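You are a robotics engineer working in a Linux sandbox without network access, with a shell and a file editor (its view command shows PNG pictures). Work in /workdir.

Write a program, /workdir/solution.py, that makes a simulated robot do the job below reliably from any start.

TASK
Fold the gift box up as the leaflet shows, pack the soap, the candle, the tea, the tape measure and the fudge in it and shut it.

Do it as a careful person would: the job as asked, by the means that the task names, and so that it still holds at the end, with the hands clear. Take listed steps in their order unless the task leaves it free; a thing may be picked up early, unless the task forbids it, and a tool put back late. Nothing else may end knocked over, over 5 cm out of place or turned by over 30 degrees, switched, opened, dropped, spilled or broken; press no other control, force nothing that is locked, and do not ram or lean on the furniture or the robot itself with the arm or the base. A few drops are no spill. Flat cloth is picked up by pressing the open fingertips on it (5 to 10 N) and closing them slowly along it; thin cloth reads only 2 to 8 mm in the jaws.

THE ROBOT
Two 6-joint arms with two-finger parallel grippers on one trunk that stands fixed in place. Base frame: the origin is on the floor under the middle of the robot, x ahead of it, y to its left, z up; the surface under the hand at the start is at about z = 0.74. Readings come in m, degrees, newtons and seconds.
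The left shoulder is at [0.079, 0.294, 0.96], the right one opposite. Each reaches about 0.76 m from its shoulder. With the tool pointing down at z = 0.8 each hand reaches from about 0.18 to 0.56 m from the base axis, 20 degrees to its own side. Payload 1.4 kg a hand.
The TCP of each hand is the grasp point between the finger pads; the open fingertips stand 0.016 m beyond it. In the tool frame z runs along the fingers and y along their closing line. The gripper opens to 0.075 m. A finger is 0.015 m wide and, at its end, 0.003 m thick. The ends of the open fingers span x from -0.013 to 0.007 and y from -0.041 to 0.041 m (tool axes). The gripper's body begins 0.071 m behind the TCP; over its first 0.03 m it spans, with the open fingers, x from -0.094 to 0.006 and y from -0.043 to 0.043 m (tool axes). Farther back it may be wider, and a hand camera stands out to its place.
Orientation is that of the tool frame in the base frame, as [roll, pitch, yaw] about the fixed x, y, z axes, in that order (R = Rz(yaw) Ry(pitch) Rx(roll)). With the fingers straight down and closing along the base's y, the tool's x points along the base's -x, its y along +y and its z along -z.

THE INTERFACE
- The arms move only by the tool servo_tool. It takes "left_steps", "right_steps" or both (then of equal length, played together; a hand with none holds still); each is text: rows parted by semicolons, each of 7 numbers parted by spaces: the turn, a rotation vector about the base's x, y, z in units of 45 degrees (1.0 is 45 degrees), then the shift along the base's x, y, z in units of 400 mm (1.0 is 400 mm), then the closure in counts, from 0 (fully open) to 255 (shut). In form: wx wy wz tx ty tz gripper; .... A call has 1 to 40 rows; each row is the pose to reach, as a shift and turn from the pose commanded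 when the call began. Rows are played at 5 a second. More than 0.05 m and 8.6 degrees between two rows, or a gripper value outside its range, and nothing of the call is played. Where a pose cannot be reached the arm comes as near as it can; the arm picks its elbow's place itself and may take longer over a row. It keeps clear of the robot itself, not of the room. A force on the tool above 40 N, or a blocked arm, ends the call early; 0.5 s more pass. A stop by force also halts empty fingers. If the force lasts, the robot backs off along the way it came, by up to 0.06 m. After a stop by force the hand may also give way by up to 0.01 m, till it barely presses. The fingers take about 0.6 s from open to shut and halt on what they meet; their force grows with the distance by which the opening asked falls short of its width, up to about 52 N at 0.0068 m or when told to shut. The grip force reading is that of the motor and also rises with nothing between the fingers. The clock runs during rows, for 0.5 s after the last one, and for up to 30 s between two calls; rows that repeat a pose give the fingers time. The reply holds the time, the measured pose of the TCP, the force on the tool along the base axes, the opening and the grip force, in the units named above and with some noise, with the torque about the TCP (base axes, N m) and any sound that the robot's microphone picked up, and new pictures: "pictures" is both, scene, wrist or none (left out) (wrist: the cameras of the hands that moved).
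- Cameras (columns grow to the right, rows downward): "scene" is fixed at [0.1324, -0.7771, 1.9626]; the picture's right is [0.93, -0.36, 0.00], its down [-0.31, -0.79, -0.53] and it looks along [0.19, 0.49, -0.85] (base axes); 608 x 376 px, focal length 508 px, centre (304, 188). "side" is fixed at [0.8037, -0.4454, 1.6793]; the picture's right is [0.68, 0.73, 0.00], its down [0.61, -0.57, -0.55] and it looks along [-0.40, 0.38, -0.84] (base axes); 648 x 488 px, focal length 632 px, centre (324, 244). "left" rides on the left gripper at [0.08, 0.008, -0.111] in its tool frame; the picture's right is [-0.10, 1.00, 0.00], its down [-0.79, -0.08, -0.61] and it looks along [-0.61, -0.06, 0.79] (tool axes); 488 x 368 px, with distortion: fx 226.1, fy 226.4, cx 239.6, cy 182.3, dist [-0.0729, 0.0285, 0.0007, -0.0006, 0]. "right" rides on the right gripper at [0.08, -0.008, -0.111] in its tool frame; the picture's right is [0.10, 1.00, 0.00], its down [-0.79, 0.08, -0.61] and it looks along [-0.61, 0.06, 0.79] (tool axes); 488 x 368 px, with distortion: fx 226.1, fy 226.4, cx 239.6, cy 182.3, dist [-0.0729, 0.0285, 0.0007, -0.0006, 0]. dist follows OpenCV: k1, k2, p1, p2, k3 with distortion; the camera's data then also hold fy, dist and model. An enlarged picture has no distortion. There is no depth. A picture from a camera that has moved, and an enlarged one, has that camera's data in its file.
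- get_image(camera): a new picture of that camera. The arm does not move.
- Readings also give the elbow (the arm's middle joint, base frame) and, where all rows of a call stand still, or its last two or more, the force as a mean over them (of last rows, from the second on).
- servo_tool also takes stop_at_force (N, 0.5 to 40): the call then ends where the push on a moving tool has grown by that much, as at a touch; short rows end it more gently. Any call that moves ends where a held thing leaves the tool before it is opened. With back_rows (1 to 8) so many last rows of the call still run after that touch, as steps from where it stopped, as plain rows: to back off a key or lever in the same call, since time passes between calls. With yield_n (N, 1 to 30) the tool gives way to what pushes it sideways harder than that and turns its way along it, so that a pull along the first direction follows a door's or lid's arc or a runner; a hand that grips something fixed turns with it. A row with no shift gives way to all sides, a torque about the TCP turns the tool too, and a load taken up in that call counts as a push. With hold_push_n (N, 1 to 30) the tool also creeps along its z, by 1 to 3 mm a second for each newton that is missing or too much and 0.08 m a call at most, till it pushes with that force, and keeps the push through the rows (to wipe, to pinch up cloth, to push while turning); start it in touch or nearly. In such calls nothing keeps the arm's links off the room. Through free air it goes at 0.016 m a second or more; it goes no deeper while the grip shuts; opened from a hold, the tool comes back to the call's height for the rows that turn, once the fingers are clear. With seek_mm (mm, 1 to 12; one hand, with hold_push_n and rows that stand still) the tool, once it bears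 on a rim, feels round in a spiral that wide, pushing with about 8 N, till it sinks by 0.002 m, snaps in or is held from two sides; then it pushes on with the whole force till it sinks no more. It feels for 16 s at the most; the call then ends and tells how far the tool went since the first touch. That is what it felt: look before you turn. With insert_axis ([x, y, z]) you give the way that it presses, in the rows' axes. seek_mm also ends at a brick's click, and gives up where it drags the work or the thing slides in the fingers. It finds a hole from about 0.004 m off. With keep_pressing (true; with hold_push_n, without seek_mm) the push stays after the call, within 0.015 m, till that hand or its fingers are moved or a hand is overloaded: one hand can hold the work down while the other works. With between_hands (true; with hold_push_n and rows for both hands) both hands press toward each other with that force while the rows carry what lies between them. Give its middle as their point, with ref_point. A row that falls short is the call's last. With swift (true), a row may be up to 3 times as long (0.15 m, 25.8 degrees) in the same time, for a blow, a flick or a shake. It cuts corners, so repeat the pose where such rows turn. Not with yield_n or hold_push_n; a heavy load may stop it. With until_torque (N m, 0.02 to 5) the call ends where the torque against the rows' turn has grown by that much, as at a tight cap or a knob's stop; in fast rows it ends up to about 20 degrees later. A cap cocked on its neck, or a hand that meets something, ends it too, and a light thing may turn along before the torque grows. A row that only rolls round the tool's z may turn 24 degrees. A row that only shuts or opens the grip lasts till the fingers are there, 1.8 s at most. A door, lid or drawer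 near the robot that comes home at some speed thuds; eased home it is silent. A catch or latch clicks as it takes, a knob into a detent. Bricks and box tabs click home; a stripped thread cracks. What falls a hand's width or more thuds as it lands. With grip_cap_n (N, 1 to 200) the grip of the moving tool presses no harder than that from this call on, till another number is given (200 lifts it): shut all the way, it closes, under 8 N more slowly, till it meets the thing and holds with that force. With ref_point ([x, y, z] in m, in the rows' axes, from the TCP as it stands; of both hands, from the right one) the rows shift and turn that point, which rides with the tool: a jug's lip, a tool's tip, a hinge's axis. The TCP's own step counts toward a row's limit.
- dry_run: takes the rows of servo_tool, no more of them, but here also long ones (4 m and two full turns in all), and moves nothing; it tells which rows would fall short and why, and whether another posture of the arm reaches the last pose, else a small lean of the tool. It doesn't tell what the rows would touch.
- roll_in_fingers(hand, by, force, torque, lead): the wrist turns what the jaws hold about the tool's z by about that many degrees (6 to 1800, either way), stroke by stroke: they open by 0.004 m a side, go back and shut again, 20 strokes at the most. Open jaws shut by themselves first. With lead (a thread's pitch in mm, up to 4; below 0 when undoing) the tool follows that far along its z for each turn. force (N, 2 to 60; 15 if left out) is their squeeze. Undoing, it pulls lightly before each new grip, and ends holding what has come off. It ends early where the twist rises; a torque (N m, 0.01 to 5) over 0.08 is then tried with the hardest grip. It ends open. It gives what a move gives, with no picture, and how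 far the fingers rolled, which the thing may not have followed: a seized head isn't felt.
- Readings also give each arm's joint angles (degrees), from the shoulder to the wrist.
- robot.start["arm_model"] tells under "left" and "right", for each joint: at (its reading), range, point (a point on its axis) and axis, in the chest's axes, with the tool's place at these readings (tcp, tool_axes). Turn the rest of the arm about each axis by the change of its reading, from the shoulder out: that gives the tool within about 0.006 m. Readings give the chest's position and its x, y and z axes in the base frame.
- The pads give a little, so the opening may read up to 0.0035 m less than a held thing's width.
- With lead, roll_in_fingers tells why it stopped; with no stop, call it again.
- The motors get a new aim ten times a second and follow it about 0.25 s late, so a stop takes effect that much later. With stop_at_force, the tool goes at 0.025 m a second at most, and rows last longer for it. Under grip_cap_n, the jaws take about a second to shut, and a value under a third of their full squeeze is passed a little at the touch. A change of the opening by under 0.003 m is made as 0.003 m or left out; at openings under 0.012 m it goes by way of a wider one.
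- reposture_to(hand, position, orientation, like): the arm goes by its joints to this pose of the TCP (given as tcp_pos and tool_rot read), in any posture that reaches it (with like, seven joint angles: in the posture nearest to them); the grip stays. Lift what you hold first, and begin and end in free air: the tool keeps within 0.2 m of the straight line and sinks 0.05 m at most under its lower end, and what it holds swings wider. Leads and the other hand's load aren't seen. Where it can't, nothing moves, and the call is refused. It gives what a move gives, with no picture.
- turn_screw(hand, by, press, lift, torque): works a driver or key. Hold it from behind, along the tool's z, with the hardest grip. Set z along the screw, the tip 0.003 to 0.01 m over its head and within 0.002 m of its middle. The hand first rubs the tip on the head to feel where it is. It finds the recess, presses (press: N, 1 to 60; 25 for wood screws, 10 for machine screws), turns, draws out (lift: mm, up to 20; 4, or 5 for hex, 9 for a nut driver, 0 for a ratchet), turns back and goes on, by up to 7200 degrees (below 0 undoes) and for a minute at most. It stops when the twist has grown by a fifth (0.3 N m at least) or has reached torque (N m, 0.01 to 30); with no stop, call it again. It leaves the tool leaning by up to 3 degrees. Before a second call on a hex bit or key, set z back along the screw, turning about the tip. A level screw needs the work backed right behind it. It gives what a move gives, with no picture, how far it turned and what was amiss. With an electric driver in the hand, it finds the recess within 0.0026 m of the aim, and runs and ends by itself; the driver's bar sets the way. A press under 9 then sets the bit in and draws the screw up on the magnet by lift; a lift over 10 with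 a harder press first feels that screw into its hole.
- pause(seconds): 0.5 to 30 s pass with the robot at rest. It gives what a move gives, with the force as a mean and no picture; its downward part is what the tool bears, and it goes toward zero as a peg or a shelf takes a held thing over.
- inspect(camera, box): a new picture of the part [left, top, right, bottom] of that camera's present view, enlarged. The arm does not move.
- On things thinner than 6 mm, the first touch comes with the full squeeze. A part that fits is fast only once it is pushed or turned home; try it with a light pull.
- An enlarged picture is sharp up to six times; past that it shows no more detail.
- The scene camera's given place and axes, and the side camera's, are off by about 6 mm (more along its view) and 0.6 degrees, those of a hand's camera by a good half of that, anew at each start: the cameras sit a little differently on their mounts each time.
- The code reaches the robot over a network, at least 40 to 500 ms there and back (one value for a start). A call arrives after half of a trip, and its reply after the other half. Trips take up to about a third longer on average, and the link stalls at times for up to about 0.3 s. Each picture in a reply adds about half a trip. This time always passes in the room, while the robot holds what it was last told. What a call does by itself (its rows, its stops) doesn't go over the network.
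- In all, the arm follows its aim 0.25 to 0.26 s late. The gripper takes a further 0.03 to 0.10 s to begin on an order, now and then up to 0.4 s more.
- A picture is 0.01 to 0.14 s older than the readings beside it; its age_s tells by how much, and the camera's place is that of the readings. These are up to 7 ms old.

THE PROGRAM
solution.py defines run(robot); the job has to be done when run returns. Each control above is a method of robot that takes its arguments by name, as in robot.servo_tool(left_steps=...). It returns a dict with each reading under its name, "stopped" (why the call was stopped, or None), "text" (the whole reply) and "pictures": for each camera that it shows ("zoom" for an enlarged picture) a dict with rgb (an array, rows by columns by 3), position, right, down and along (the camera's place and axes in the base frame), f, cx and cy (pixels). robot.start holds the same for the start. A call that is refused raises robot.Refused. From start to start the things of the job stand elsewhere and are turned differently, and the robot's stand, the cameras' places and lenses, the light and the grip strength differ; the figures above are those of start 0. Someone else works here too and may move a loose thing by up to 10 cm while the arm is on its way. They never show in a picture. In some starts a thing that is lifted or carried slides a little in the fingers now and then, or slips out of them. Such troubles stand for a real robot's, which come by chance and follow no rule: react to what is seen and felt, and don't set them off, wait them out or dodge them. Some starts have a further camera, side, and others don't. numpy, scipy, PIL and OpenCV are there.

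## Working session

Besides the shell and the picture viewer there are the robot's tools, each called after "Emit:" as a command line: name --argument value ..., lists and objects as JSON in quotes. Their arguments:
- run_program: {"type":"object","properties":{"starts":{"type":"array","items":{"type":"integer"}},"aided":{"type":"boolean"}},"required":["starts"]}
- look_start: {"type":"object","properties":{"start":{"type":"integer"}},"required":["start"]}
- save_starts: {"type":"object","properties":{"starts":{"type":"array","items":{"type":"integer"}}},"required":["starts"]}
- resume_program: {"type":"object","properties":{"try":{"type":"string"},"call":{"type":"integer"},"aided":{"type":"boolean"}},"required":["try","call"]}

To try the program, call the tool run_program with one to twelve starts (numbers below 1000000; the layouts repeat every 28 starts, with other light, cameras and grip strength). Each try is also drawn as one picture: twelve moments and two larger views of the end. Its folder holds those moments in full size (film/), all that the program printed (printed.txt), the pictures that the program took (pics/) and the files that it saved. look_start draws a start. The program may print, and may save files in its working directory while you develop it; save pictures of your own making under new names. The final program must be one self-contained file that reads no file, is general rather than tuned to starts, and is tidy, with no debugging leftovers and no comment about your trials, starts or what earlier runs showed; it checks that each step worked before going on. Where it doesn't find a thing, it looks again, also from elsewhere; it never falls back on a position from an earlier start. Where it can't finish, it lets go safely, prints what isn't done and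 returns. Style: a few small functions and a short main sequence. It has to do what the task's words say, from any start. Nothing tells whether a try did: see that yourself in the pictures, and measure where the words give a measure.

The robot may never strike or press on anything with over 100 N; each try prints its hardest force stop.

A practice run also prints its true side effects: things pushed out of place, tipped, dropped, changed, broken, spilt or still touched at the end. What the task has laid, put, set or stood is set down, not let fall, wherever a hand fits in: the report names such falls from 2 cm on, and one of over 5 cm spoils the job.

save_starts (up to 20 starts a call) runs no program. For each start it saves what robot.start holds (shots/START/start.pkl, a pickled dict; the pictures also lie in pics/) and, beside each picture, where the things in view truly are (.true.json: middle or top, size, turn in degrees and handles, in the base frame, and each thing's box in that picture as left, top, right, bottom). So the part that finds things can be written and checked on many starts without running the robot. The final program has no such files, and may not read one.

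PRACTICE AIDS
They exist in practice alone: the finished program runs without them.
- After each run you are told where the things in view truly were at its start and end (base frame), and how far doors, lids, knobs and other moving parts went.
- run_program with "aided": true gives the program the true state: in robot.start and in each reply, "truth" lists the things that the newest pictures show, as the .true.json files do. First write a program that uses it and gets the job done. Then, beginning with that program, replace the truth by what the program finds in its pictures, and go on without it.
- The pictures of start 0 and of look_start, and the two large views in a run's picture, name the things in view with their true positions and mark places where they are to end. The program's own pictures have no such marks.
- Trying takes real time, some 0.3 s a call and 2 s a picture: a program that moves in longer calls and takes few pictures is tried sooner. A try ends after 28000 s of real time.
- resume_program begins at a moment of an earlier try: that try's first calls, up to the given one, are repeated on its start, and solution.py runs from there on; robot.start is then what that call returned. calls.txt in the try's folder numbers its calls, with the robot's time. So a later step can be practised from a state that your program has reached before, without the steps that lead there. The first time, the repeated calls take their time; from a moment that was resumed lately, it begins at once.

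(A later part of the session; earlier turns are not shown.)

```bash
cd /workdir; cat dev/fold.py dev/tray.py
```

```text
# ---------------------------------------------------------------- folding a panel up between the fingers

BEND = {'RS': 156, 'LS': 156, 'IW': 45, 'RLW': 167, 'LLW': 167, 'LF': 170}
STANDS = {'RS': 79, 'LS': 79, 'IW': 4.5, 'RLW': 87, 'LLW': 87, 'LF': 87}


def unit(degrees):
    return np.array([0, np.cos(np.radians(degrees)), np.sin(np.radians(degrees))])


def tilt(job, name):
    return job.angles[name] + job.angles['WT'] * (name == 'IW')


def tilted(name, angle):
    """The angles of the creases that bend when a panel is tilted so far; the inner wall has two."""
    return {'WT': angle / 2, 'IW': angle / 2} if name == 'IW' else {name: angle}


class Straddle:
    """The hand astride a crease, closing across it. Points are in the crease's frame, with y outward and z up."""

    def __init__(self, job, name, along, flip, slant):
        self.name = name
        self.crease = folded({**job.angles, **tilted(name, 0)})[next(iter(tilted(name, 0)))] @ shift(along)
        self.turn = spin('z', 90 - 90 * flip) @ spin('y', -slant)

    def edge(self, angle):
        """The lower corner of the panel's free edge."""
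        return (self.name == 'IW') * WIDTH['WT'] * unit(angle / 2) + WIDTH[self.name] * unit(angle) + CARD / 2 * unit(angle - 90)

    def jaws(self, B, inner, lean, opening, *forces):
        """Pose, opening and push, given the inner fingertip's place and the lean toward the inside."""
        H = B @ self.crease
        T = H @ pose(inner + opening / 2 * unit(lean) + (0, 0, .003 * max(0, unit(lean)[2]))) @ spin('x', 180 + lean) @ self.turn
        return T, opening, FREE + wrench(T, *((apply(H, p), H[:3, :3] @ f) for p, f in forces))


class Stroke(Straddle):
    """One fingertip holds the card down inside a crease, while the other finger brings the panel up and over.

    The panel's edge cannot slide on the pad until it stands steeply to the closing line, so at first the
    hand rolls with it. A flat panel thus rises only a little; the next stroke gets farther round it."""

    def __init__(self, job, name, along, flip, slant, most):
        super().__init__(job, name, along, flip, slant)
        self.start = tilt(job, name)
        self.flat = self.edge(self.start)[2] < .0045
        free = WIDE - self.edge(self.start)[1]
        inside = max(.012, free / 2 - .002) if self.flat else np.clip(free - .008, .012, WIDTH[name] + .008)
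        self.inner = np.array([0, -inside, CARD / 2])
        self.steps, most = [], min(most, 30 if self.flat else 90)
        grip = 0 if self.flat else (self.edge(self.start) - self.inner)[2]
        for angle in np.arange(self.start, BEND[name] + 1.75, 3.5):
            span, over = self.edge(angle) - self.inner, .8 * WIDTH[name] * unit(angle) + CARD / 2 * unit(angle - 90) - self.inner
            rolling = np.degrees(np.arctan2(span[2], span[1]) - np.arcsin(min(1, grip / norm(span))))
            if (rolling > most + 1 and angle - most < 58) or (angle - 90 > most and (inside * unit(most)[2] < .019 or inside < WIDTH[name] * unit(180 - angle)[1] + .005)):
                break
            lean = min(most, max(rolling, angle - 85))
            self.steps.append((angle, lean if angle < 130 else min(lean, np.degrees(np.arctan2(over[2], over[1])))))

    def touch(self, angle, lean):
        """Where the outer finger meets the panel."""
        beyond = (self.edge(angle) - self.inner) @ unit(lean + 90) / (unit(angle) @ unit(lean + 90))
        return self.edge(angle) - unit(angle) * (beyond if angle - 90 > lean else 0)

    def row(self, B, angle, lean, opening=None, force=23):
        outer, bend = self.touch(angle, lean), min(1, (angle - self.start) / 12)
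        lift = CREASE / norm(outer) * bend * unit(angle + 90)
        return self.jaws(B, self.inner, lean, opening or (outer - self.inner) @ unit(lean), (outer, lift), (self.inner, (0, -4 * bend, -force) - lift))


def strokes(job, name):
    ways, card = [], rim(job.angles, without=[name, 'IW', 'WT'])
    span = {'RS': .06, 'LS': .06, 'IW': 0}.get(name, .03)
    for along, flip, slant, most in itertools.product(np.arange(-span, span + .001, .03), (1, -1), (-12, 0, 12), (38, 30)):
        stroke = Stroke(job, name, along if span else -.008 * flip, flip, slant, most)
        steepest = max(stroke.steps, key=lambda step: step[::-1])
        first, last = (stroke.row(np.eye(4), *step, WIDE)[0] for step in (stroke.steps[0], steepest))
        keys = np.array([first, stroke.row(np.eye(4), *steepest)[0], shift(z=.06) @ first, last @ shift(z=-.04)])
        if min(clear_of_box(T, width, card) for T, width in zip(keys, (WIDE, .03, WIDE, WIDE))) > .005:
            cost = abs(along) * 30 + abs(slant) * .2 + (38 - most) * .5
            rests = apply(stroke.crease, [stroke.inner, stroke.edge(0) * stroke.flat])
            ways += [Way(hand, keys, .07, cost, rests, [21, 15], stroke=stroke) for hand in SIDE]
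    return ways


def make_stroke(job, name, way):
    hand, stroke, B = way.hand, way.stroke, job.box
    first, last = stroke.steps[0], stroke.steps[-1]
    rows = [stroke.row(B, *step) for step in stroke.steps]
    T, _, push = stroke.row(B, first[0], -1 * stroke.flat, WIDE)
    rest(job, OTHER[hand])
    travel(job, hand, shift(z=.07) @ T, WIDE, height=.06)
    job.move(hand, shift(z=.009) @ T, step=.012)
    job.settle(hand)
    job.press(hand, T, push)
    note(job, 'pressed %s inside %.0f to %.0f lean %.0f' % (name, -1000 * stroke.inner[1], *last))
    if stroke.flat:
        tight, cap = .014, 18
        closing = [(T, width, push) for width in np.r_[np.linspace(WIDE, rows[0][1], 5), [rows[0][1] - tight] * 5]]
    else:
        tight, cap = .003, 14 if last[0] < 135 else 20
        closing = [stroke.row(B, *first, width) for width in np.linspace(WIDE, rows[0][1], 4)]
        closing += [(rows[0][0], rows[0][1] - .006, rows[0][2])] * 2
    job.play(hand, closing, grip_cap_n=cap)
    note(job, 'closed')
    if job.opening(hand) < rows[0][1] - .01:
        raise Trouble('the finger missed the edge')
    job.play(hand, [(T, width - tight, push) for T, width, push in rows[1:] + rows[-1:] * 4])
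    note(job, 'top')
    job.angles.update(tilted(name, .6 * (last[0] - 12 * len(tilted(name, 0)))))
    steepest = max(stroke.steps, key=lambda step: step[::-1])
    undo = rows[:stroke.steps.index(steepest):-2]
    job.play(hand, undo + [stroke.row(B, *steepest, width, 20) for width in np.r_[np.arange(stroke.row(B, *steepest)[1], WIDE, .004), WIDE]])
    back_off(job, hand, WIDE, .04)


def fold_up(job, name):
    for _ in range(12):
        if tilt(job, name) > STANDS[name]:
            return
        way, = arrange(job, lambda: [strokes(job, name)])
        with attempt(job, way.hand):
            make_stroke(job, name, way)
    raise Trouble('the %s does not stay up' % name)


# ---------------------------------------------------------------- ears and front wall: one hand works, one holds the box down


WALL = -.088
BEND.update(RFE=150, LFE=150, RBE=162, LBE=162)
STANDS.update(RFE=80, LFE=80, RBE=87, LBE=87)


def pins(hand, places):
    def way(x, y):
        poses = lambda B: upright(hand, apply(B, [(x, y, CARD), (x, y, .07)]), None, 4, 14)
        return Way(hand, poses, .06, abs(x) * 40, [(x, y, 0)], [14])
    return [way(x, y) for x, y in places]


def pin(job, ways, work, poses, force):
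    """Hold the box down with open fingertips, as far from the working hand as need be."""
    q = job.arms[work].solve(poses)

    def worth(way):
        T = way.poses(job.box)[0]
        gap = min(between_arms(job, {work: q, way.hand: job.arms[way.hand].solve(T)}).min(),
                  clear_of_box(T, way.width, apply(poses, hand_points(.05)).reshape(-1, 3)), clear_of_box(poses, .05, apply(T, hand_points(way.width))))
        return min(way.score(job, job.box[None])[0], 12) - 400 * max(0, .05 - gap) - 30 * norm(T[:2, 3] - poses[0, :2, 3]), gap
    way = max(ways, key=worth)
    T, above = way.poses(job.box)
    note(job, 'pin at %s: %s' % (way.rests, np.round(worth(way), 3)))
    travel(job, way.hand, above, way.width)
    job.move(way.hand, shift(z=.01) @ T, step=.02)
    job.press(way.hand, T, down(force))


def ear_hold(job, name, flip, angles):
    """Poses that hold an ear by its faces from above, its side wall upright."""
    side = PANELS[name][0]
    E = np.array([folded({**job.angles, side: 90, name: angle})[name] for angle in angles])
    return planar(*apply(E, (0, .044, 0))[:, :2].T, np.degrees(np.arctan2(flip * E[:, 1, 1], flip * E[:, 0, 1]))) @ shift(z=.025) @ DOWN


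def ear_steps(job, name):
    hand = job.front if name[1] == 'F' else OTHER[job.front]
    ways = []
    for flip in (1, -1):
        T = ear_hold(job, name, flip, (job.angles[name], 50, 100, BEND[name], 90))
        ways.append(Way(hand, np.r_[T, shift(z=.045) @ T[[0, -1]]], .03, flip=flip))
    places = itertools.product((-.03, 0, .03), (.06, .116, .17, .21) if name[1] == 'F' else (-.045,) if job.angles['FW'] > 10 else (-.06, -.116, -.17))
    return [ways, pins(OTHER[hand], places)]


def turn_ear(job, name, way):
    hand = way.hand
    T = ear_hold(job, name, way.flip, np.r_[np.arange(job.angles[name], BEND[name], 6), [BEND[name]] * 10, np.linspace(BEND[name], 96, 10)])
    T = job.box @ T
    if not job.arms[OTHER[hand]].push.any():
        rest(job, hand)
        pin(job, ear_steps(job, name)[1], hand, T, 14)
    top = apply(job.box @ folded(job.angles)[name], (0, .044, 0))
    top = 2 * top - apply(job.box @ folded({**job.angles, PANELS[name][0]: 90})[name], (0, .044, 0))
    over = pose((*top[:2], .025), T[0, :3, :3])
    travel(job, hand, shift(z=.05) @ over, .065)
    job.move(hand, over, step=.015)
    job.play(hand, [(between(over, T[0], t), .065 * (1 - t), FREE) for t in (.2, .4, .6, .8, 1, 1, 1, 1, 1, 1)], grip_cap_n=20)
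    note(job, 'holds ' + name)
    job.play(hand, [(P, 0, FREE) for P in T[:-10]]); note(job, 'top')
    job.play(hand, [(P, 0, FREE) for P in T[-10:]])
    job.angles[name] = 88
    back_off(job, hand, .035)


def fold_ear(job, name, then=None):
    for _ in range(4):
        if job.angles[name] > STANDS[name]:
            return
        way = arrange(job, lambda: ear_steps(job, name), ear_steps(job, then) if then else [])[0]
        with attempt(job, way.hand):
            turn_ear(job, name, way)
    raise Trouble('the ear %s does not stay in' % name)


def fold_ears(job):
    for first, second in (('RFE', 'LFE'), ('RBE', 'LBE')):
        fold_ear(job, first, second)
        fold_ear(job, second)
        for hand in SIDE:
            rest(job, hand)


class Front(Straddle):
    """The hand across the front wall, which rises together with the inner wall as one long flap."""

    REACH = WIDTH['FW'] + WIDTH['WT'] + WIDTH['IW']

    def __init__(self, job, flip, slant):
        super().__init__(job, 'FW', 0, flip, slant)
        self.wall, self.fold = (job.angles['FW'], min(tilt(job, 'IW'), 130)) if job.angles['FW'] > 30 else (48, 10)

    def by_outer(self, B, outer, lean, opening, force=(0, 0, 0)):
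        return self.jaws(B, outer - opening * unit(lean), lean, opening, (outer, force))

    def lifting(self, B):
        """The outer finger slips under the flap's edge and carries it up."""
        rows = [self.by_outer(B, vec(0, self.REACH + .014, z), -35, .05) for z in (.06, .04, .025, .012, .006, .002)]
        rows += [self.by_outer(B, vec(0, self.REACH + y, 0), -35, .05, (0, -2, -3)) for y in np.arange(.014, -.009, -.0025)]
        for angle in np.arange(2, 89, 3.5):
            radius, lean, opening, thrust = (np.interp(angle, (0, 40, 88), v) for v in ((.096, .086, .084), (-35, -30, -15), (.05, .04, .03), (4, 2, 0)))
            rows.append(self.by_outer(B, radius * unit(angle), lean, opening, 3 * min(1, angle / 12) * unit(angle + 90) - thrust * unit(angle)))
        return rows + rows[-1:] * 2 + [self.by_outer(B, radius * unit(angle), -15, .03) for radius, angle in ((.09, 70), (.1, 55), (.12, 50), (.14, 50))]

    def wiping(self, B, wall, fold, press, inward):
        """The inner finger wipes the inner wall down, while the outer one backs the front wall."""
        out, along = unit(wall - 90), np.interp(fold, (110, 150), (.037, .043))
        inner = WIDTH['FW'] * unit(wall) + WIDTH['WT'] * unit(wall + fold / 2) + along * unit(wall + fold) + CARD / 2 * unit(wall + fold - 90)
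        inner = inner + vec(0, np.interp(fold, (70, 110), (.003, 0)), 0)
        lean = np.interp(fold, (90, 150), (-20, -5))
        opening = .055 if fold < 75 or wall < 78 else (np.interp(fold, (75, 105), (.012, CARD / 2)) - inner @ out) / (unit(lean) @ out)
        wipe = press * (unit(wall + 90 + fold) + np.interp(fold, (110, 125), (0, .6)) * unit(wall + fold))
        return self.jaws(B, inner, lean, opening, (inner, wipe), (inner + opening * unit(lean), -inward * out))

    def rolling(self, B):
        """Midway the front wall has to lean out, or it stands between the sides and these keep the ears too high."""
        keys = [(90, 22, 8, 0), (90, 44, 8, 0), (90, 65, 8, 0), (84, 80, 8, -2), (80, 95, 8, -2), (80, 110, 8, 0),
                (80, 125, 8, 3), (82, 140, 8, 6), (85, 150, 8, 9), (87, 160, 7, 10)]
        keys = [key for key in keys if key[1] > self.fold]
        if self.fold < 85:
            keys = [(wall, self.fold, press, 0) for wall, press in zip(np.linspace(self.wall - 18, 90, 4), (0, 0, 2, 3))] + keys
            rows = [self.wiping(B, *keys[0])]
        else:
            rows = [self.by_outer(B, .032 * unit(wall) + CARD / 2 * unit(wall - 90), -30, WIDE, force * unit(wall + 90))
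                    for wall, force in np.linspace((self.wall - 15, 0), (80, 7), 10)]
            keys = keys[:1] + keys
        rows = [(shift(z=z) @ rows[0][0], *rows[0][1:]) for z in (.06, .04, .02)] + rows
        return rows + [self.wiping(B, *key) for a, b in zip(keys, keys[1:]) for key in np.linspace(a, b, 5)[1:]]

    def seating(self, B, downward):
        T, _, push = self.by_outer(B, vec(0, CARD / 2, .009), 0, .011, (0, -4, -downward))
        return [(T, 0, push)] * 6


def front_steps(job):
    ways = []
    for flip, slant in itertools.product((1, -1), (-15, 0, 15)):
        front = Front(job, flip, slant)
        rows = front.rolling(np.eye(4))[::-1] + front.lifting(np.eye(4)) * (job.angles['FW'] <= 30)
        keys = [row[0] for row in rows[::6]]
        ways.append(Way(job.front, np.array(keys), .05, abs(slant) * .2, [(0, -.085, 0), (0, -.21, 0)], [8], front=front))
    holds = []
    for yaw, slant in itertools.product((0, 90, 180, 270), (-15, 0, 15)):
        T = shift(0, .035, CARD) @ spin('y', slant) @ spin('x', -26) @ spin('z', yaw) @ DOWN
        holds.append(Way(OTHER[job.front], np.array([T, shift(z=.07) @ T]), 0, abs(slant) * .1, [(0, .035, 0)], [18]))
    return [ways, holds]


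def roll_front(job, way):
    hand, other = way.hand, job.arms[OTHER[way.hand]]
    lifting, rolling = way.front.lifting(job.box), way.front.rolling(job.box)
    rest(job, hand)
    pin(job, front_steps(job)[1], hand, np.array([row[0] for row in lifting + rolling]), 18)
    pinned = (other.goal, other.width, other.push)
    if job.angles['FW'] <= 30:
        travel(job, hand, lifting[0][0], lifting[0][1], height=.06)
        job.play(hand, lifting)
    travel(job, hand, rolling[0][0], rolling[0][1], height=.08)
    job.play(hand, rolling[:-24], grip_cap_n=14)
    parts = [(rolling[k:][:4] + [rolling[k + 3]], 14) for k in range(-24, 0, 4)]
    for rows, cap in parts + [(way.front.seating(job.box, downward), cap) for downward, cap in ((0, 30), (0, 200), (10, 200), (10, 20))]:
        with contextlib.suppress(Slipped):
            job.play_together({hand: rows, other.hand: [pinned] * len(rows)}, grip_cap_n=cap)
        note(job, 'rolling')
    back_off(job, hand, .03)
    back_off(job, other.hand)


def wall_presses(job):
    ways = []
    for hand, yaw, slant in itertools.product(SIDE, (90, 270), (-10, 0, 10)):
        T = shift(0, WALL + .001, .052) @ spin('y', slant) @ spin('z', yaw) @ DOWN
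        ways.append(Way(hand, np.array([T, shift(z=.03) @ T]), 0, abs(slant) * .2, [(0, WALL, 0)], [22]))
    return ways


def seat_front(job, way):
    T, above = way.poses(job.box)
    rest(job, OTHER[way.hand])
    travel(job, way.hand, above, 0, height=.08)
    job.move(way.hand, shift(z=.012) @ T, step=.01)
    job.settle(way.hand)
    job.press(way.hand, T, down(26)); note(job, 'seated')
    back_off(job, way.hand)


def lock_front(job):
    for _ in range(2):
        if job.angles['FW'] <= 30:
            fold_up(job, 'IW')
        way = arrange(job, lambda: front_steps(job))[0]
        with attempt(job, way.hand):
            roll_front(job, way)
        if tilt(job, 'IW') > 155:
            way, = arrange(job, lambda: [wall_presses(job)])
            with attempt(job, way.hand):
                seat_front(job, way)
        if tilt(job, 'IW') > 172:
            return
    raise Trouble('the inner wall does not click in')
```

```bash
cd /workdir; cat dev/pack.py dev/lid.py dev/job.py dev/dbg.py dev/aid.py
```

```text
# ---------------------------------------------------------------- moving the things

LOW_HOLD = .008


def grips(name, slants, skews=(0,), shifts=(0,)):
    """Fingertip poses in a thing's frame, across its narrow side, and how much each is worth less."""
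    turn, slant, skew, back = (a.ravel() for a in np.meshgrid(np.arange(0, 360, THINGS[name].alike), slants, skews, shifts))
    G = spin('z', turn) @ shift(-back, 0, LOW_HOLD + abs(slant) * 1e-4) @ spin('z', skew) @ spin('y', -slant) @ DOWN
    return G, abs(slant) * .1 + abs(skew) * .2 + back * 200


def free_of_others(job, name, T, width):
    """Whether the fingers, open so wide, miss the other things."""
    P = apply(T, [(x, y * (width / 2 + .004), 0) for x in (-.015, .006) for y in (1, -1)])
    free = np.ones(T.shape[:-2], bool)
    for other, place in job.things.items():
        if other != name:
            free &= (abs(apply(inv(place), P)[..., :2]) > np.array([THINGS[other].length, THINGS[other].width]) / 2 + .002).any(-1).all(-1)
    return free


def picking(job, name, hand, G):
    T = job.things[name] @ G
    return np.minimum(ease(job, hand, T, WIDE), ease(job, hand, T @ shift(z=-.05), WIDE)) - 10 * ~free_of_others(job, name, T, .07)


def plan_carry(job, name, places, worth, G, cost):
    """The best hand, grip and place to take a thing to, with its score."""
    found = []
    for hand in SIDE:
        pick = picking(job, name, hand, G)
        for k in np.flatnonzero(pick > 1):
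            put = np.minimum(ease(job, hand, places @ G[k], .06), ease(job, hand, shift(z=.06) @ places @ G[k], .06))
            score = np.where(put > 3, np.minimum(np.minimum(put, pick[k]), 12) - cost[k] + worth, -99)
            found.append((score.max(), hand, G[k], places[score.argmax()]))
    return max(found, key=lambda f: f[0], default=(-99, None, None, None))


def pick_up(job, name, hand, G):
    T = job.things[name] @ G
    job.move(hand, T @ shift(z=-.045), step=.02, width=WIDE)
    job.move(hand, T, step=.01, hold=1)
    job.grip(hand, 0, 7, grip_cap_n=THINGS[name].squeeze)
    note(job, 'picked ' + name)
    return job.opening(hand) > THINGS[name].width - .008


def parking(job, name):
    """Places at the table's ends, and what each is worth."""
    x, y, turn = (a.ravel() for a in np.meshgrid(job.edge + np.arange(.065, .34, .015), [.5, .53, .56], np.arange(-60, 300, 30)))
    y = y * np.sign(job.things[name][1, 3])
    P = planar(x, y, turn)
    free = off_leaflet(job, P[:, :3, 3]) > .1
    for other, place in job.things.items():
        if other != name and abs(place[1, 3]) > .4:
            free &= norm(P[:, :2, 3] - place[:2, 3]) > .095
    way = np.degrees(np.arctan2(abs(y) - .3, x - .06)) * np.sign(y)
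    return P[free], (40 * (abs(y) - .53) - 30 * (x - job.edge) - .05 * abs(wrap(turn - way, 180)))[free]


def park(job, name):
    score, hand, G, place = plan_carry(job, name, *parking(job, name), *grips(name, (-10, 0, 10, 20, 30, 40, 48), (-25, 0, 25), (0, .012)))
    if score < -50:
        raise Trouble('the %s is out of reach' % name)
    rest(job, OTHER[hand])
    travel(job, hand, job.things[name] @ G @ shift(z=-.08), WIDE)
    if pick_up(job, name, hand, G):
        job.move(hand, shift(z=.03) @ job.arms[hand].goal, step=.015)
        travel(job, hand, shift(z=.03) @ place @ G, height=.04)
        job.move(hand, shift(z=-.001) @ place @ G, step=.008, hold=1)
        job.things[name] = place
    job.grip(hand, WIDE, 3, grip_cap_n=200)
    job.move(hand, job.arms[hand].goal @ shift(z=-.06), step=.02)
    look_at_box(job, hand)


def clear_table(job):
    for _ in range(10):
        near = [name for name, T in job.things.items() if abs(T[1, 3]) < .485]
        if not near:
            return
        park(job, max(near, key=lambda name: abs(job.things[name][1, 3])))


def outline(name, T):
    thing = THINGS[name]
    if thing.alike == 15:
        return T[:3, 3] + apply(spin('z', np.arange(0, 360, 45)), (thing.width / 2, 0, 0))
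    return apply(T, [(x * thing.length / 2, y * thing.width / 2, 0) for x, y in ((1, 1), (-1, 1), (-1, -1), (1, -1))])


def packed(job, name):
    """Whether a thing lies in the box, clear of where the lid's wings and flap go."""
    P = outline(name, inv(job.box) @ job.things[name])
    return (abs(P[:, 0]) < .0775).all() and (abs(P[:, 1] - .005) < .083).all()


def placings(job, name):
    """The ways to put a thing in its slot, held so that it can also be picked up."""
    x, y, turn, lean = THINGS[name].slot
    slot = shift(x, y, CARD) @ spin('z', turn) @ shift(z=.001 * (lean != 0) + LOW_HOLD) @ spin('x', lean) @ shift(z=-LOW_HOLD)
    ways = []
    for hand, slant in itertools.product(SIDE, (-8, 0, 8, 16, 24)):
        G, cost = grips(name, [slant])
        pick = picking(job, name, hand, G)
        for flip in (0, 180) * int(pick.max() > 3):
            T = slot @ spin('z', flip) @ G[0]
            ways.append(Way(hand, np.array([T, shift(z=.07) @ T]), .06, cost[0] + max(0, 10 - pick.max()), grip=G[pick.argmax()]))
    return ways


def pack(job, name):
    way, = arrange(job, lambda: [placings(job, name)])
    hand, thing = way.hand, THINGS[name]
    rest(job, OTHER[hand])
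    travel(job, hand, job.things[name] @ way.grip @ shift(z=-.08), WIDE)
    look_at_box(job, hand)
    if pick_up(job, name, hand, way.grip):
        along = (inv(job.arms[hand].goal) @ job.arms[hand].tip())[0, 3]
        T = way.poses(job.box)[0] @ shift(x=along)
        job.move(hand, shift(z=.03) @ job.arms[hand].goal, shift(z=.07) @ job.arms[hand].goal, step=.015)
        travel(job, hand, shift(z=.07) @ T, height=.075)
        job.move(hand, shift(z=.026) @ T, step=.012)
        job.settle(hand); note(job, 'above')
        job.move(hand, T, step=.006, hold=1); note(job, 'down')
    job.grip(hand, thing.width + .006, 4, grip_cap_n=200)
    job.move(hand, job.arms[hand].goal @ shift(z=-.025), shift(z=.07) @ job.arms[hand].goal, step=.012)
    rest(job, hand)
    look_at_box(job, hand)
    T = inv(job.box) @ job.things[name]; log('placed', name, I_(T[:2, 3] * 1000), '%.0f' % heading(T), 'slot', thing.slot, packed(job, name))


def pack_all(job):
    for name in THINGS:
        pack(job, name)


# ---------------------------------------------------------------- shutting the lid


def swung(job, angle):
    """The panels' frames with the lid swung up so far from the table, 180 being shut."""
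    back = np.interp(angle, (0, 40, 95, 130, 180), (0, 27, 62, 84, 90))
    return folded({**job.angles, 'BW': back, 'LID': angle - back})


def wall_holds(job):
    ways = []
    for yaw, slant in itertools.product((0, 180), (-24, -12, 0, 12, 24)):
        T = shift(0, WALL, .027) @ spin('y', slant) @ spin('z', yaw) @ DOWN
        ways.append(Way(job.front, np.array([T, shift(z=.055) @ T]), .04, abs(slant) * .1, [(0, WALL, 0)], [8]))
    return ways


def flap_hold(job, angle, yaw, slant):
    return swung(job, angle)['LF'] @ shift(y=.017) @ spin('x', 90) @ spin('z', yaw) @ spin('y', slant)


def flap_lifts(job):
    ways = []
    for yaw, slant, top in itertools.product((0, 180), (-30, -15, 0, 15), (63, 54, 45)):
        T = np.array([flap_hold(job, angle, yaw, slant) for angle in (0, top / 2, top)])
        ways.append(Way(OTHER[job.front], np.r_[T, T[:2] @ shift(z=-.05)], .04, abs(slant) * .1 + (63 - top) * .3, grip=(yaw, slant), top=top))
    return ways


def behind_lid(job, B, angle, yaw, slant):
    """The shut fingers on the lid's outside. They slide toward its crease as it comes over, which keeps the box from tipping."""
    L = B @ swung(job, angle)['LID']
    along, lean = np.interp(angle, (0, 115, 165), (.148, .15, .125)), np.interp(angle, (30, 90, 160), (42, 30, 15))
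    tip = apply(L, (0, along, -CARD / 2 - .003 * np.cos(np.radians(min(90, angle / 2)))))
    R = (B @ spin('x', -lean) @ spin('y', slant) @ spin('z', yaw) @ DOWN)[:3, :3]
    return pose(tip, R), 0, np.r_[CREASE / along * np.clip(angle / 150, 0, 1) * L[:3, 2], 0, 0, 0]


def lid_sweeps(job):
    ways = []
    for yaw, slant in itertools.product((0, 90, 180, 270), (-30, -15, 0, 15, 30)):
        T = np.array([behind_lid(job, np.eye(4), angle, yaw, slant)[0] for angle in (180, 6, 45, 90, 135)])
        ways.append(Way(OTHER[job.front], np.r_[T, T[:2] @ shift(z=-.06)], 0, abs(slant) * .05, forces=[12], grip=(yaw, slant)))
    return ways


def hold_wall(job, way):
    T, above = way.poses(job.box)
    travel(job, way.hand, above, way.width)
    job.move(way.hand, T, step=.012)
    job.grip(way.hand, 0, 5, grip_cap_n=40)
    job.play(way.hand, [(T, 0, down(force)) for force in (2, 4, 6, 6)])
    note(job, 'holds wall')


def lift_lid(job, way):
    T = np.array([job.box @ flap_hold(job, angle, *way.grip) for angle in np.arange(0, way.top + 1, 3)])
    travel(job, way.hand, T[0] @ shift(z=-.055), .04)
    job.move(way.hand, T[0], step=.012)
    job.grip(way.hand, 0, 5, grip_cap_n=20)
    job.play(way.hand, [(P, 0, FREE) for P in T] + [(T[-1], 0, FREE)] * 3, pictures='both'); note(job, 'lifted'); fixed_view(job, at=(0, .1, .08), w=130)
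    job.play(way.hand, [(P, 0, FREE) for P in T[:int(.35 * len(T)):-2]])
    back_off(job, way.hand, .05, .055)


def sweep_lid(job, way, holder):
    hand = way.hand
    rows = {angle: behind_lid(job, job.box, angle, *way.grip) for angle in range(6, 181, 3)}
    T = rows[6][0]
    travel(job, hand, job.box @ shift(0, .07, .08) @ inv(job.box) @ T, 0, height=.07)
    job.move(hand, job.box @ shift(0, .06, 0) @ inv(job.box) @ T, T, step=.02)
    for a, b in ((6, 60), (60, 90), (90, 118)):
        job.play(hand, [row for angle, row in rows.items() if a <= angle < b], pictures='both'); note(job, 'swept %d' % b); fixed_view(job, at=(0, .05, .08), w=130)
    arm = job.arms[holder]
    job.play(holder, [(arm.goal, 0, FREE)] * 2 + [(arm.goal, .03, FREE)] * 3, grip_cap_n=200)
    job.move(holder, shift(z=.035) @ arm.goal, job.box @ shift(0, -.08, .05) @ inv(job.box) @ arm.goal, step=.015)
    for a, b in ((118, 140), (140, 160), (160, 170), (170, 181)):
        job.play(hand, [row for angle, row in rows.items() if a <= angle < b], pictures='both'); note(job, 'swept %d' % b); fixed_view(job, at=(0, 0, .06), w=110)
    for f in (6, 12, 20):
        job.play(hand, [(rows[180][0], 0, down(f))] * 4, pictures='both'); note(job, 'pressed %d' % f)
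    fixed_view(job, at=(0, 0, .04), w=100)
    job.play(hand, job.line(hand, shift(z=.01) @ rows[180][0], step=.002, hold=2), pictures='both'); note(job, 'eased')
    job.play(hand, job.line(hand, shift(z=.06) @ rows[180][0], step=.01, hold=2), pictures='both'); note(job, 'up')
    fixed_view(job, at=(0, 0, .04), w=100)


def shut_lid(job):
    hold, lift, sweep = arrange(job, lambda: [wall_holds(job), flap_lifts(job), lid_sweeps(job)])
    log('lift', lift.grip, lift.top, 'sweep', sweep.grip)
    hold_wall(job, hold)
    lift_lid(job, lift)
    look_at_box(job, lift.hand)
    sweep_lid(job, sweep, hold.hand)


class Job(Rig):
    """The robot, and what it knows of the table and all that is on it."""

    def __init__(self, robot):
        super().__init__(robot)
        self.angles = dict.fromkeys(PANELS, 0.)
        self.things = {}


import pickle, base64, time
np.set_printoptions(precision=4, suppress=True, linewidth=170)
_LOG = open('out.txt', 'w')
_N = [0]
def log(*a):
    print(*a, file=_LOG, flush=True)
def box_pose(truth):
    b = [t for t in truth if t['name'] == 'gift box']
    return planar(*b[0]['centre'][:2], b[0]['yaw']) if b else None
def short(n):
    return ''.join(w[0] for w in n.split()).upper() if n not in ('lid',) else 'LID'
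def true_angles(r):
    return {short(t['name'][9:]): round(t['now'], 1) for t in r.get('truth', []) if 'now' in t}
def cal8(g):
    x = np.array([0.01322, 0.00102, -0.00486, 0.0014, -0.02191, 0.00088, -0.01167, 0.00363, 0.00643, 0.0281, 0.00969, -0.00982, -0.00143, -0.00138, -0.01006, -0.0001, 0.00406, 0.00419, -0.01617, 0.00846, 0.00167, 0.05641, 0.02362, 0.02681, -0.0016, -0.00121, 0.00245, -0.00284, 0.00526, 0.0042])
    for h, k in (('left', 6), ('right', 18)):
        a = g.arms[h]
        a.stand = pose((0, 0, .22)) @ twist(x[:6]) @ pose((0, 0, -.96)); a.offset = x[k:k + 6]; a.goal = a.tip()
I_ = lambda v: ','.join('%.0f' % x for x in v)
_A = {}
def changed(g):
    new = {k: v for k, v in true_angles(g.now).items() if abs(v - _A.get(k, 0)) > .7}
    _A.update(new)
    return ' '.join('%s=%.1f' % kv for kv in sorted(new.items()))
def note(g, tag=''):
    B = g.box; t = box_pose(g.now.get('truth', []))
    b = '' if t is None else 'box ' + I_(np.r_[(inv(B) @ t)[:2, 3] * 1000, heading(inv(B) @ t)])
    log('[%d %.0fs]' % (_N[0], g.now['time_s']), tag, changed(g), '|', b,
        *['| %s %s d %s F %s w %.1f f %.0f' % (h[0], I_((inv(B) @ a.tip())[:3, 3] * 1000), I_(B[:3, :3].T @ (a.tip() - a.goal)[:3, 3] * 1000), I_(B[:3, :3].T @ g.now[h + '_wrist_force']),
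          g.now[h + '_grip_width'] * 1000, g.now[h + '_grasp_force']) for h, a in g.arms.items() if a.goal[2, 3] < .11])
_SH = []
def closeup(g, h, w=60, c=(240, 160)):
    z = g.robot.inspect(camera=h, box=[c[0] - w, c[1] - w * 3 // 4, c[0] + w, c[1] + w * 3 // 4])
    add_shot(z['pictures']['zoom']['rgb'][::-1, ::-1])
def fixed_view(g, cam='side', at=(0, 0, .02), w=70):
    p = g.robot.start['pictures'].get(cam) or g.robot.get_image(camera=cam)['pictures'][cam]
    X = np.array([p['right'], p['down'], p['along']]) @ (apply(g.box, at) + (0, 0, .74) - p['position'])
    c = (p['cx'] + p['f'] * X[0] / X[2], p['cy'] + p['f'] * X[1] / X[2])
    z = g.robot.inspect(camera=cam, box=[int(v) for v in (c[0] - w, c[1] - w * 3 // 4, c[0] + w, c[1] + w * 3 // 4)])
    add_shot(z['pictures']['zoom']['rgb']); return z
def add_shot(im, n=4):
    im = cv2.resize(np.ascontiguousarray(im), (400, 300), interpolation=cv2.INTER_AREA)
    im = (255 * (im / 255.) ** .7).astype(np.uint8).copy()
    cv2.putText(im, str(len(_SH)), (4, 16), 0, .6, (255, 255, 0), 2)
    _SH.append(im); S = _SH + [0 * im] * (-len(_SH) % n)
    cv2.imwrite('sheet.png', np.vstack([np.hstack(S[i:i + n]) for i in range(0, len(S), n)])[..., ::-1])
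class Counted:
    def __init__(self, robot):
        self.robot, self.start, self.Refused = robot, robot.start, robot.Refused
    def __getattr__(self, name):
        def call(**k):
            _N[0] += 1
            r = getattr(self.robot, name)(**k)
            for l in r.get('text', '').split('\n'):
                if not l.startswith(('time_s', 'left_', 'right_', 'chest', 'left joints', 'right joints', 'truth', 'stops so far')) and l.strip() and name in ('servo_tool', 'pause'): log('  NOTE', _N[0], l[:200])
            return r
        return call
def checkpoint(g, name, say=1):
    d = {k: v for k, v in g.__dict__.items() if k not in ('robot', 'now', 'arms', 'pics')}
    pickle.dump((_N[0], d, {h: a.__dict__ for h, a in g.arms.items()}), open('cp_%s.pkl' % name, 'wb'))
    if say: log('CHECKPOINT', name, _N[0])
def restore(g, blob):
    _N[0], d, arms = pickle.loads(base64.b64decode(blob))
    g.__dict__.update(d)
    for h, a in arms.items(): g.arms[h].__dict__.update(a if 'way' in a else dict(a, way=np.sign(a['lead']), lead=np.sign(a['lead'])))
def stages(robot, steps):
    r = Counted(robot)
    if RESUME and 'left_joint angles' not in r.start: r.start = r.pause(seconds=.5); extra = 1
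    else: extra = 0
    g = Job(r)
    if RESUME:
        restore(g, RESUME[1]); _N[0] += extra; steps = steps[[n for n, _ in steps].index(RESUME[0]) + 1:]
    try:
        for name, step in steps:
            step(g); checkpoint(g, name)
    except Trouble as e:
        log('TROUBLE', e); note(g)


def use_truth(job, r):
    B = box_pose(r.get('truth', []))
    if B is not None: job.box = B
    job.angles.update(true_angles(r))
    for t in r.get('truth', []):
        if t['name'] in THINGS: job.things[t['name']] = planar(*t['centre'][:2], t['yaw'])
def look_at_box(job, hand):
    r = job.robot.servo_tool(**{hand + '_steps': '0 0 0 0 0 0 %d' % round(255 * (1 - job.arms[hand].width / .075))}, pictures='scene')
    job.take(r); note(job, 'look'); use_truth(job, r); checkpoint(job, str(_N[0]), 0)
def aided_start(job):
    cal8(job); use_truth(job, job.robot.start)
    job.edge, job.half_table, job.leaflet, job.leaflet_half = .255, .6, planar(.68, -.12, -95), .22
    job.square = 180 if abs(heading(job.box)) > 90 else 0
    job.front = 'left' if job.square else 'right'
def peek(job, hand, tag):
    r = job.robot.get_image(camera=hand)
    log('   ', tag, ' '.join('%s=%.0f' % kv for kv in sorted(true_angles(r).items()) if abs(kv[1]) > 1))
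```

```bash
cd /workdir; ls runs | tail -30; ls runs/060*/pics | head -50; ls runs/061*/pics | head -80; ls runs/047*/pics | head -40; cat dev/model0.py; cat tmp/cal2.py | head -120
```

```text
043_start8
044_start8
045_start8
046_start8
047_start8
048_start8
049_start8
050_start8
051_start8
052_start8
053_start8
054_start8
055_start8
056_start8
057_start8
058_start8
059_start8
060_start8
061_start8
062_start8
063_start8
064_start8
065_start28
065_start29
065_start30
065_start31
065_start32
065_start33
065_start34
065_start35
442_left.json
442_left.png
449_scene.json
449_scene.png
456_right.json
456_right.png
459_scene.json
459_scene.png
466_right.json
466_right.png
469_scene.json
469_scene.png
476_right.json
476_right.png
479_scene.json
479_scene.png
486_right.json
486_right.png
489_scene.json
489_scene.png
496_scene.json
496_scene.png
505_scene.json
505_scene.png
512_right.json
512_right.png
515_scene.json
515_scene.png
522_right.json
522_right.png
525_scene.json
525_scene.png
532_right.json
532_right.png
535_scene.json
535_scene.png
542_right.json
542_right.png
545_scene.json
545_scene.png
552_right.json
552_right.png
555_scene.json
555_scene.png
562_right.json
562_right.png
565_scene.json
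565_scene.png
572_right.json
572_right.png
603_scene.json
603_scene.png
610_right.json
610_right.png
613_scene.json
613_scene.png
621_right.json
621_right.png
621_scene.json
621_scene.png
622_side.json
622_side.png
623_zoom.json
623_zoom.png
626_scene.json
626_scene.png
629_right.json
629_right.png
629_scene.json
629_scene.png
630_side.json
630_side.png
631_zoom.json
631_zoom.png
632_right.json
632_right.png
632_scene.json
632_scene.png
633_side.json
633_side.png
634_zoom.json
634_zoom.png
635_right.json
635_right.png
635_scene.json
635_scene.png
636_side.json
636_side.png
637_zoom.json
637_zoom.png
640_right.json
640_right.png
640_scene.json
640_scene.png
641_side.json
641_side.png
642_zoom.json
642_zoom.png
643_right.json
643_right.png
643_scene.json
643_scene.png
644_side.json
644_side.png
645_zoom.json
645_zoom.png
646_right.json
646_right.png
646_scene.json
646_scene.png
647_side.json
647_side.png
648_zoom.json
648_zoom.png
649_right.json
649_right.png
649_scene.json
649_scene.png
650_side.json
650_side.png
651_zoom.json
651_zoom.png
652_right.json
652_right.png
652_scene.json
652_scene.png
653_right.json
653_right.png
653_scene.json
653_scene.png
176_left.json
176_left.png
176_scene.json
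176_scene.png
184_scene.json
184_scene.png
194_left.json
194_left.png
197_scene.json
197_scene.png
205_left.json
205_left.png
208_scene.json
208_scene.png
217_scene.json
217_scene.png
225_left.json
225_left.png
228_scene.json
228_scene.png
236_left.json
236_left.png
239_scene.json
239_scene.png
247_left.json
247_left.png
250_scene.json
250_scene.png
258_left.json
258_left.png
261_scene.json
261_scene.png
269_left.json
269_left.png
272_scene.json
272_scene.png
280_left.json
280_left.png
283_scene.json
283_scene.png
import cv2
from scipy.ndimage import map_coordinates
HALF = [(0, -196), (32, -196), (33, -199), (64, -199), (65, -196), (81, -196), (84.5, -144), (88, -142), (88, -99), (90, -99), (90, -150), (124, -150), (134, -130), (134, -90), (135.6, -90),
        (135.6, 90), (134, 90), (134, 125), (124, 146), (90, 146), (90, 143), (83, 143), (83, 147), (96, 152), (110, 168), (122, 192), (122, 292), (83, 308), (83, 315), (78, 315), (66, 354), (0, 354)]
OUTLINE = np.array(HALF + [(-x, y) for x, y in HALF[-2:0:-1]], float) / 1000


def cam_pose(p):
    return pose(p['position'], np.array([p['right'], p['down'], p['along']], float).T)


def project(p, C, P):
    X = (np.asarray(P) - C[:3, 3]) @ C[:3, :3]
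    x, y = X[..., 0] / X[..., 2], X[..., 1] / X[..., 2]
    if 'dist' in p:
        k1, k2, p1, p2, k3 = p['dist']
        r = np.minimum(x * x + y * y, 3)
        x, y = x * k + 2 * p1 * x * y + p2 * (r + 2 * x * x), y * k + p1 * (r + 2 * y * y) + 2 * p2 * x * y
    return np.stack([p['cx'] + p['f'] * x, p['cy'] + p.get('fy', p['f']) * y], -1)


def tealness(rgb):
    f = cv2.GaussianBlur(rgb.astype(np.float32), (0, 0), .7)
    return (f[..., 1] - f[..., 0]) / (f[..., 1] + f[..., 0] + 8)


def outline_points(step=.004):
    P, N = [], []
    for a, b in zip(OUTLINE, np.roll(OUTLINE, -1, 0)):
        L = np.linalg.norm(b - a)
        if L < .012: continue
        n = int(L / step)
        for t in np.linspace(.003 / L, 1 - .003 / L, n):
            P.append(np.r_[a + t * (b - a), 0]); N.append(np.r_[(b - a)[1] / L, -(b - a)[0] / L, 0])
    return np.array(P), np.array(N)


def twist(x):
    return pose(x[:3], turn(x[3:]))


def fit_flat(p, B, C=None, reaches=(35, 25, 15, 8, 4, 3, 3)):
    P0, N = outline_points()
    P0, N = apply(B, P0), N @ B[:3, :3].T
    f = cv2.GaussianBlur(p['rgb'].astype(np.float32), (0, 0), .7)
    te = tealness(p['rgb']); lin = f[..., 1] - f[..., 0]; red = f[..., 0]
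    H, W = te.shape
    C0 = cam_pose(p) if C is None else C
    x = np.zeros(6)
    for reach in reaches:
        C = C0 @ twist(x)
        facing = ((C[:3, 3] - P0) * N).sum(1) > 0
        P = P0.copy(); P[:, 2] = np.where(facing, .74, .7425)
        uv = project(p, C, P)
        t = project(p, C, P + .001 * np.cross([0, 0, 1], N)) - uv
        n = np.c_[t[:, 1], -t[:, 0]]; n /= np.linalg.norm(n, axis=1)[:, None]
        n *= np.sign((n * (project(p, C, P + .001 * N) - uv)).sum(1))[:, None]
        s = np.arange(-reach - 3, reach + 3.1, .5)
        Q = uv[:, None] + s[None, :, None] * n[:, None]
        v = map_coordinates(te, [Q[..., 1], Q[..., 0]], order=1, cval=np.nan)
        rr = map_coordinates(red, [Q[..., 1], Q[..., 0]], order=1, cval=np.nan)
        sc = np.where((v[:, :-12] > .12) & (v[:, 12:] < -.08) & (rr[:, 12:] > 60), rr[:, 7:-5] - rr[:, 5:-7], 0) * np.exp(-.5 * (s[6:-6] / reach) ** 2)
        sc = np.nan_to_num(sc)
        k = sc.argmax(1); ok = (sc.max(1) > 3) & ((P - C[:3, 3]) @ C[:3, 2] > .03)
        kk = np.clip(k, 2, sc.shape[1] - 3); ii = np.arange(len(k))
        g5 = np.maximum(np.array([sc[ii, kk + d] for d in range(-2, 3)]) - .5 * sc.max(1), 0)
        a, b, c = sc[ii, kk - 2], sc[ii, kk], sc[ii, kk + 2]
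        tgt = uv + (s[6:-6][kk] + np.clip(.5 * (a - c) / np.minimum(a - 2 * b + c, -1e-6), -.5, .5))[:, None] * n
        for it in range(4):
            res = lambda x: ((project(p, C0 @ twist(x), P[ok]) - tgt[ok]) * n[ok]).sum(1)
            r = res(x); J = np.array([(res(x + 1e-5 * e) - r) / 1e-5 for e in np.eye(6)]).T
            w = 1 / (1 + (r / max(.7, reach / 5)) ** 2)
            pr = np.diag([1 / .03 ** 2] * 3 + [1 / .1 ** 2] * 3) * max(1, reach ** 2 / 4)
            A = J.T @ (J * w[:, None]) + pr
            x = x - np.linalg.solve(A, J.T @ (w * r) + pr @ x)
    return C0 @ twist(x), np.median(abs(r)), int((abs(r) < 1).sum()), np.linalg.inv(A)
import sys,pickle
for f in ('kin','rig0','model0'): exec(open(f'dev/{f}.py').read())
from scipy.optimize import least_squares
PLAY=np.radians([.15,.06,0,.05,.11,.15]); SAG=np.radians([0,.06,.05,.7,1.0,0])
d=[x for x in pickle.load(open(f'tmp/cal_005_start8.pkl','rb')) if x[7]<.4]
M={}
for h in SIDE:
    M[h]=np.mean([inv(x[5])@x[4] for x in d if x[0]==h],0); M[h][:3,:3]=Rot.from_matrix(M[h][:3,:3]).as_matrix()
W=[np.linalg.cholesky(np.linalg.inv(x[6]*.3+np.diag([.0003**2]*3+[.001**2]*3))).T for x in d]
tq=[gravity_torque(x[0],x[1]) for x in d]
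def err(x):
    E=[]
    for (h,q,qc,C,*_),t in zip(d,tq):
        k=6 if h=='left' else 18
        E_=inv(C)@pose((0,0,.96))@twist(x[:6])@pose((0,0,-.96))@fk(h,q+x[k:k+6]+PLAY*np.sign(q-qc)+SAG*t)@M[h]@twist(x[k+6:k+12]); E.append(np.r_[E_[:3,3],rotvec(E_[:3,:3])])
    return np.array(E)
prior=np.r_[[.02]*6,([.05]*6+[.004]*3+[.008]*3)*2]
sol=least_squares(lambda y:np.r_[np.concatenate([w@e for w,e in zip(W,err(y))]),y/prior],np.zeros(30),x_scale=prior)
print(sol.cost,err(sol.x).std(0)); print(sol.x.round(5).tolist()); print(M)
for h,k in(('left',6),('right',18)): print((M[h]@twist(sol.x[k+6:k+12])).round(4))
```

```bash
cd /workdir; python3 -c "
import cv2, numpy as np
fs=['runs/060_start8/pics/572_right.png','runs/060_start8/pics/486_right.png','runs/047_start8/pics/205_left.png','runs/061_start8/pics/629_right.png']
ims=[cv2.resize(cv2.imread(f),None,fx=1.6,fy=1.6,interpolation=cv2.INTER_CUBIC) for f in fs]
cv2.imwrite('tmp/m.png',np.vstack([np.hstack(ims[:2]),np.hstack(ims[2:])]))
"; cat runs/060_start8/pics/572_right.json; cat runs/060_start8/pics/565_scene.json
```

```text
{"position": [0.3549, -0.177, 0.8506], "right": [-0.0526, 0.7946, -0.6049], "down": [0.7577, 0.4263, 0.494], "along": [0.6504, -0.4324, -0.6245], "f": 226.1, "cx": 239.6, "cy": 182.3, "fy": 226.4, "dist": [-0.0729, 0.0285, 0.0007, -0.0006, 0], "model": "radial", "age_s": 0.029}{"position": [0.8731, 0.5196, 1.571], "right": [-0.6943, 0.7197, 0.0], "down": [0.5082, 0.4903, -0.7081], "along": [-0.5096, -0.4916, -0.7061], "f": 425.9, "cx": 304.0, "cy": 188.0, "age_s": 0.042}
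```

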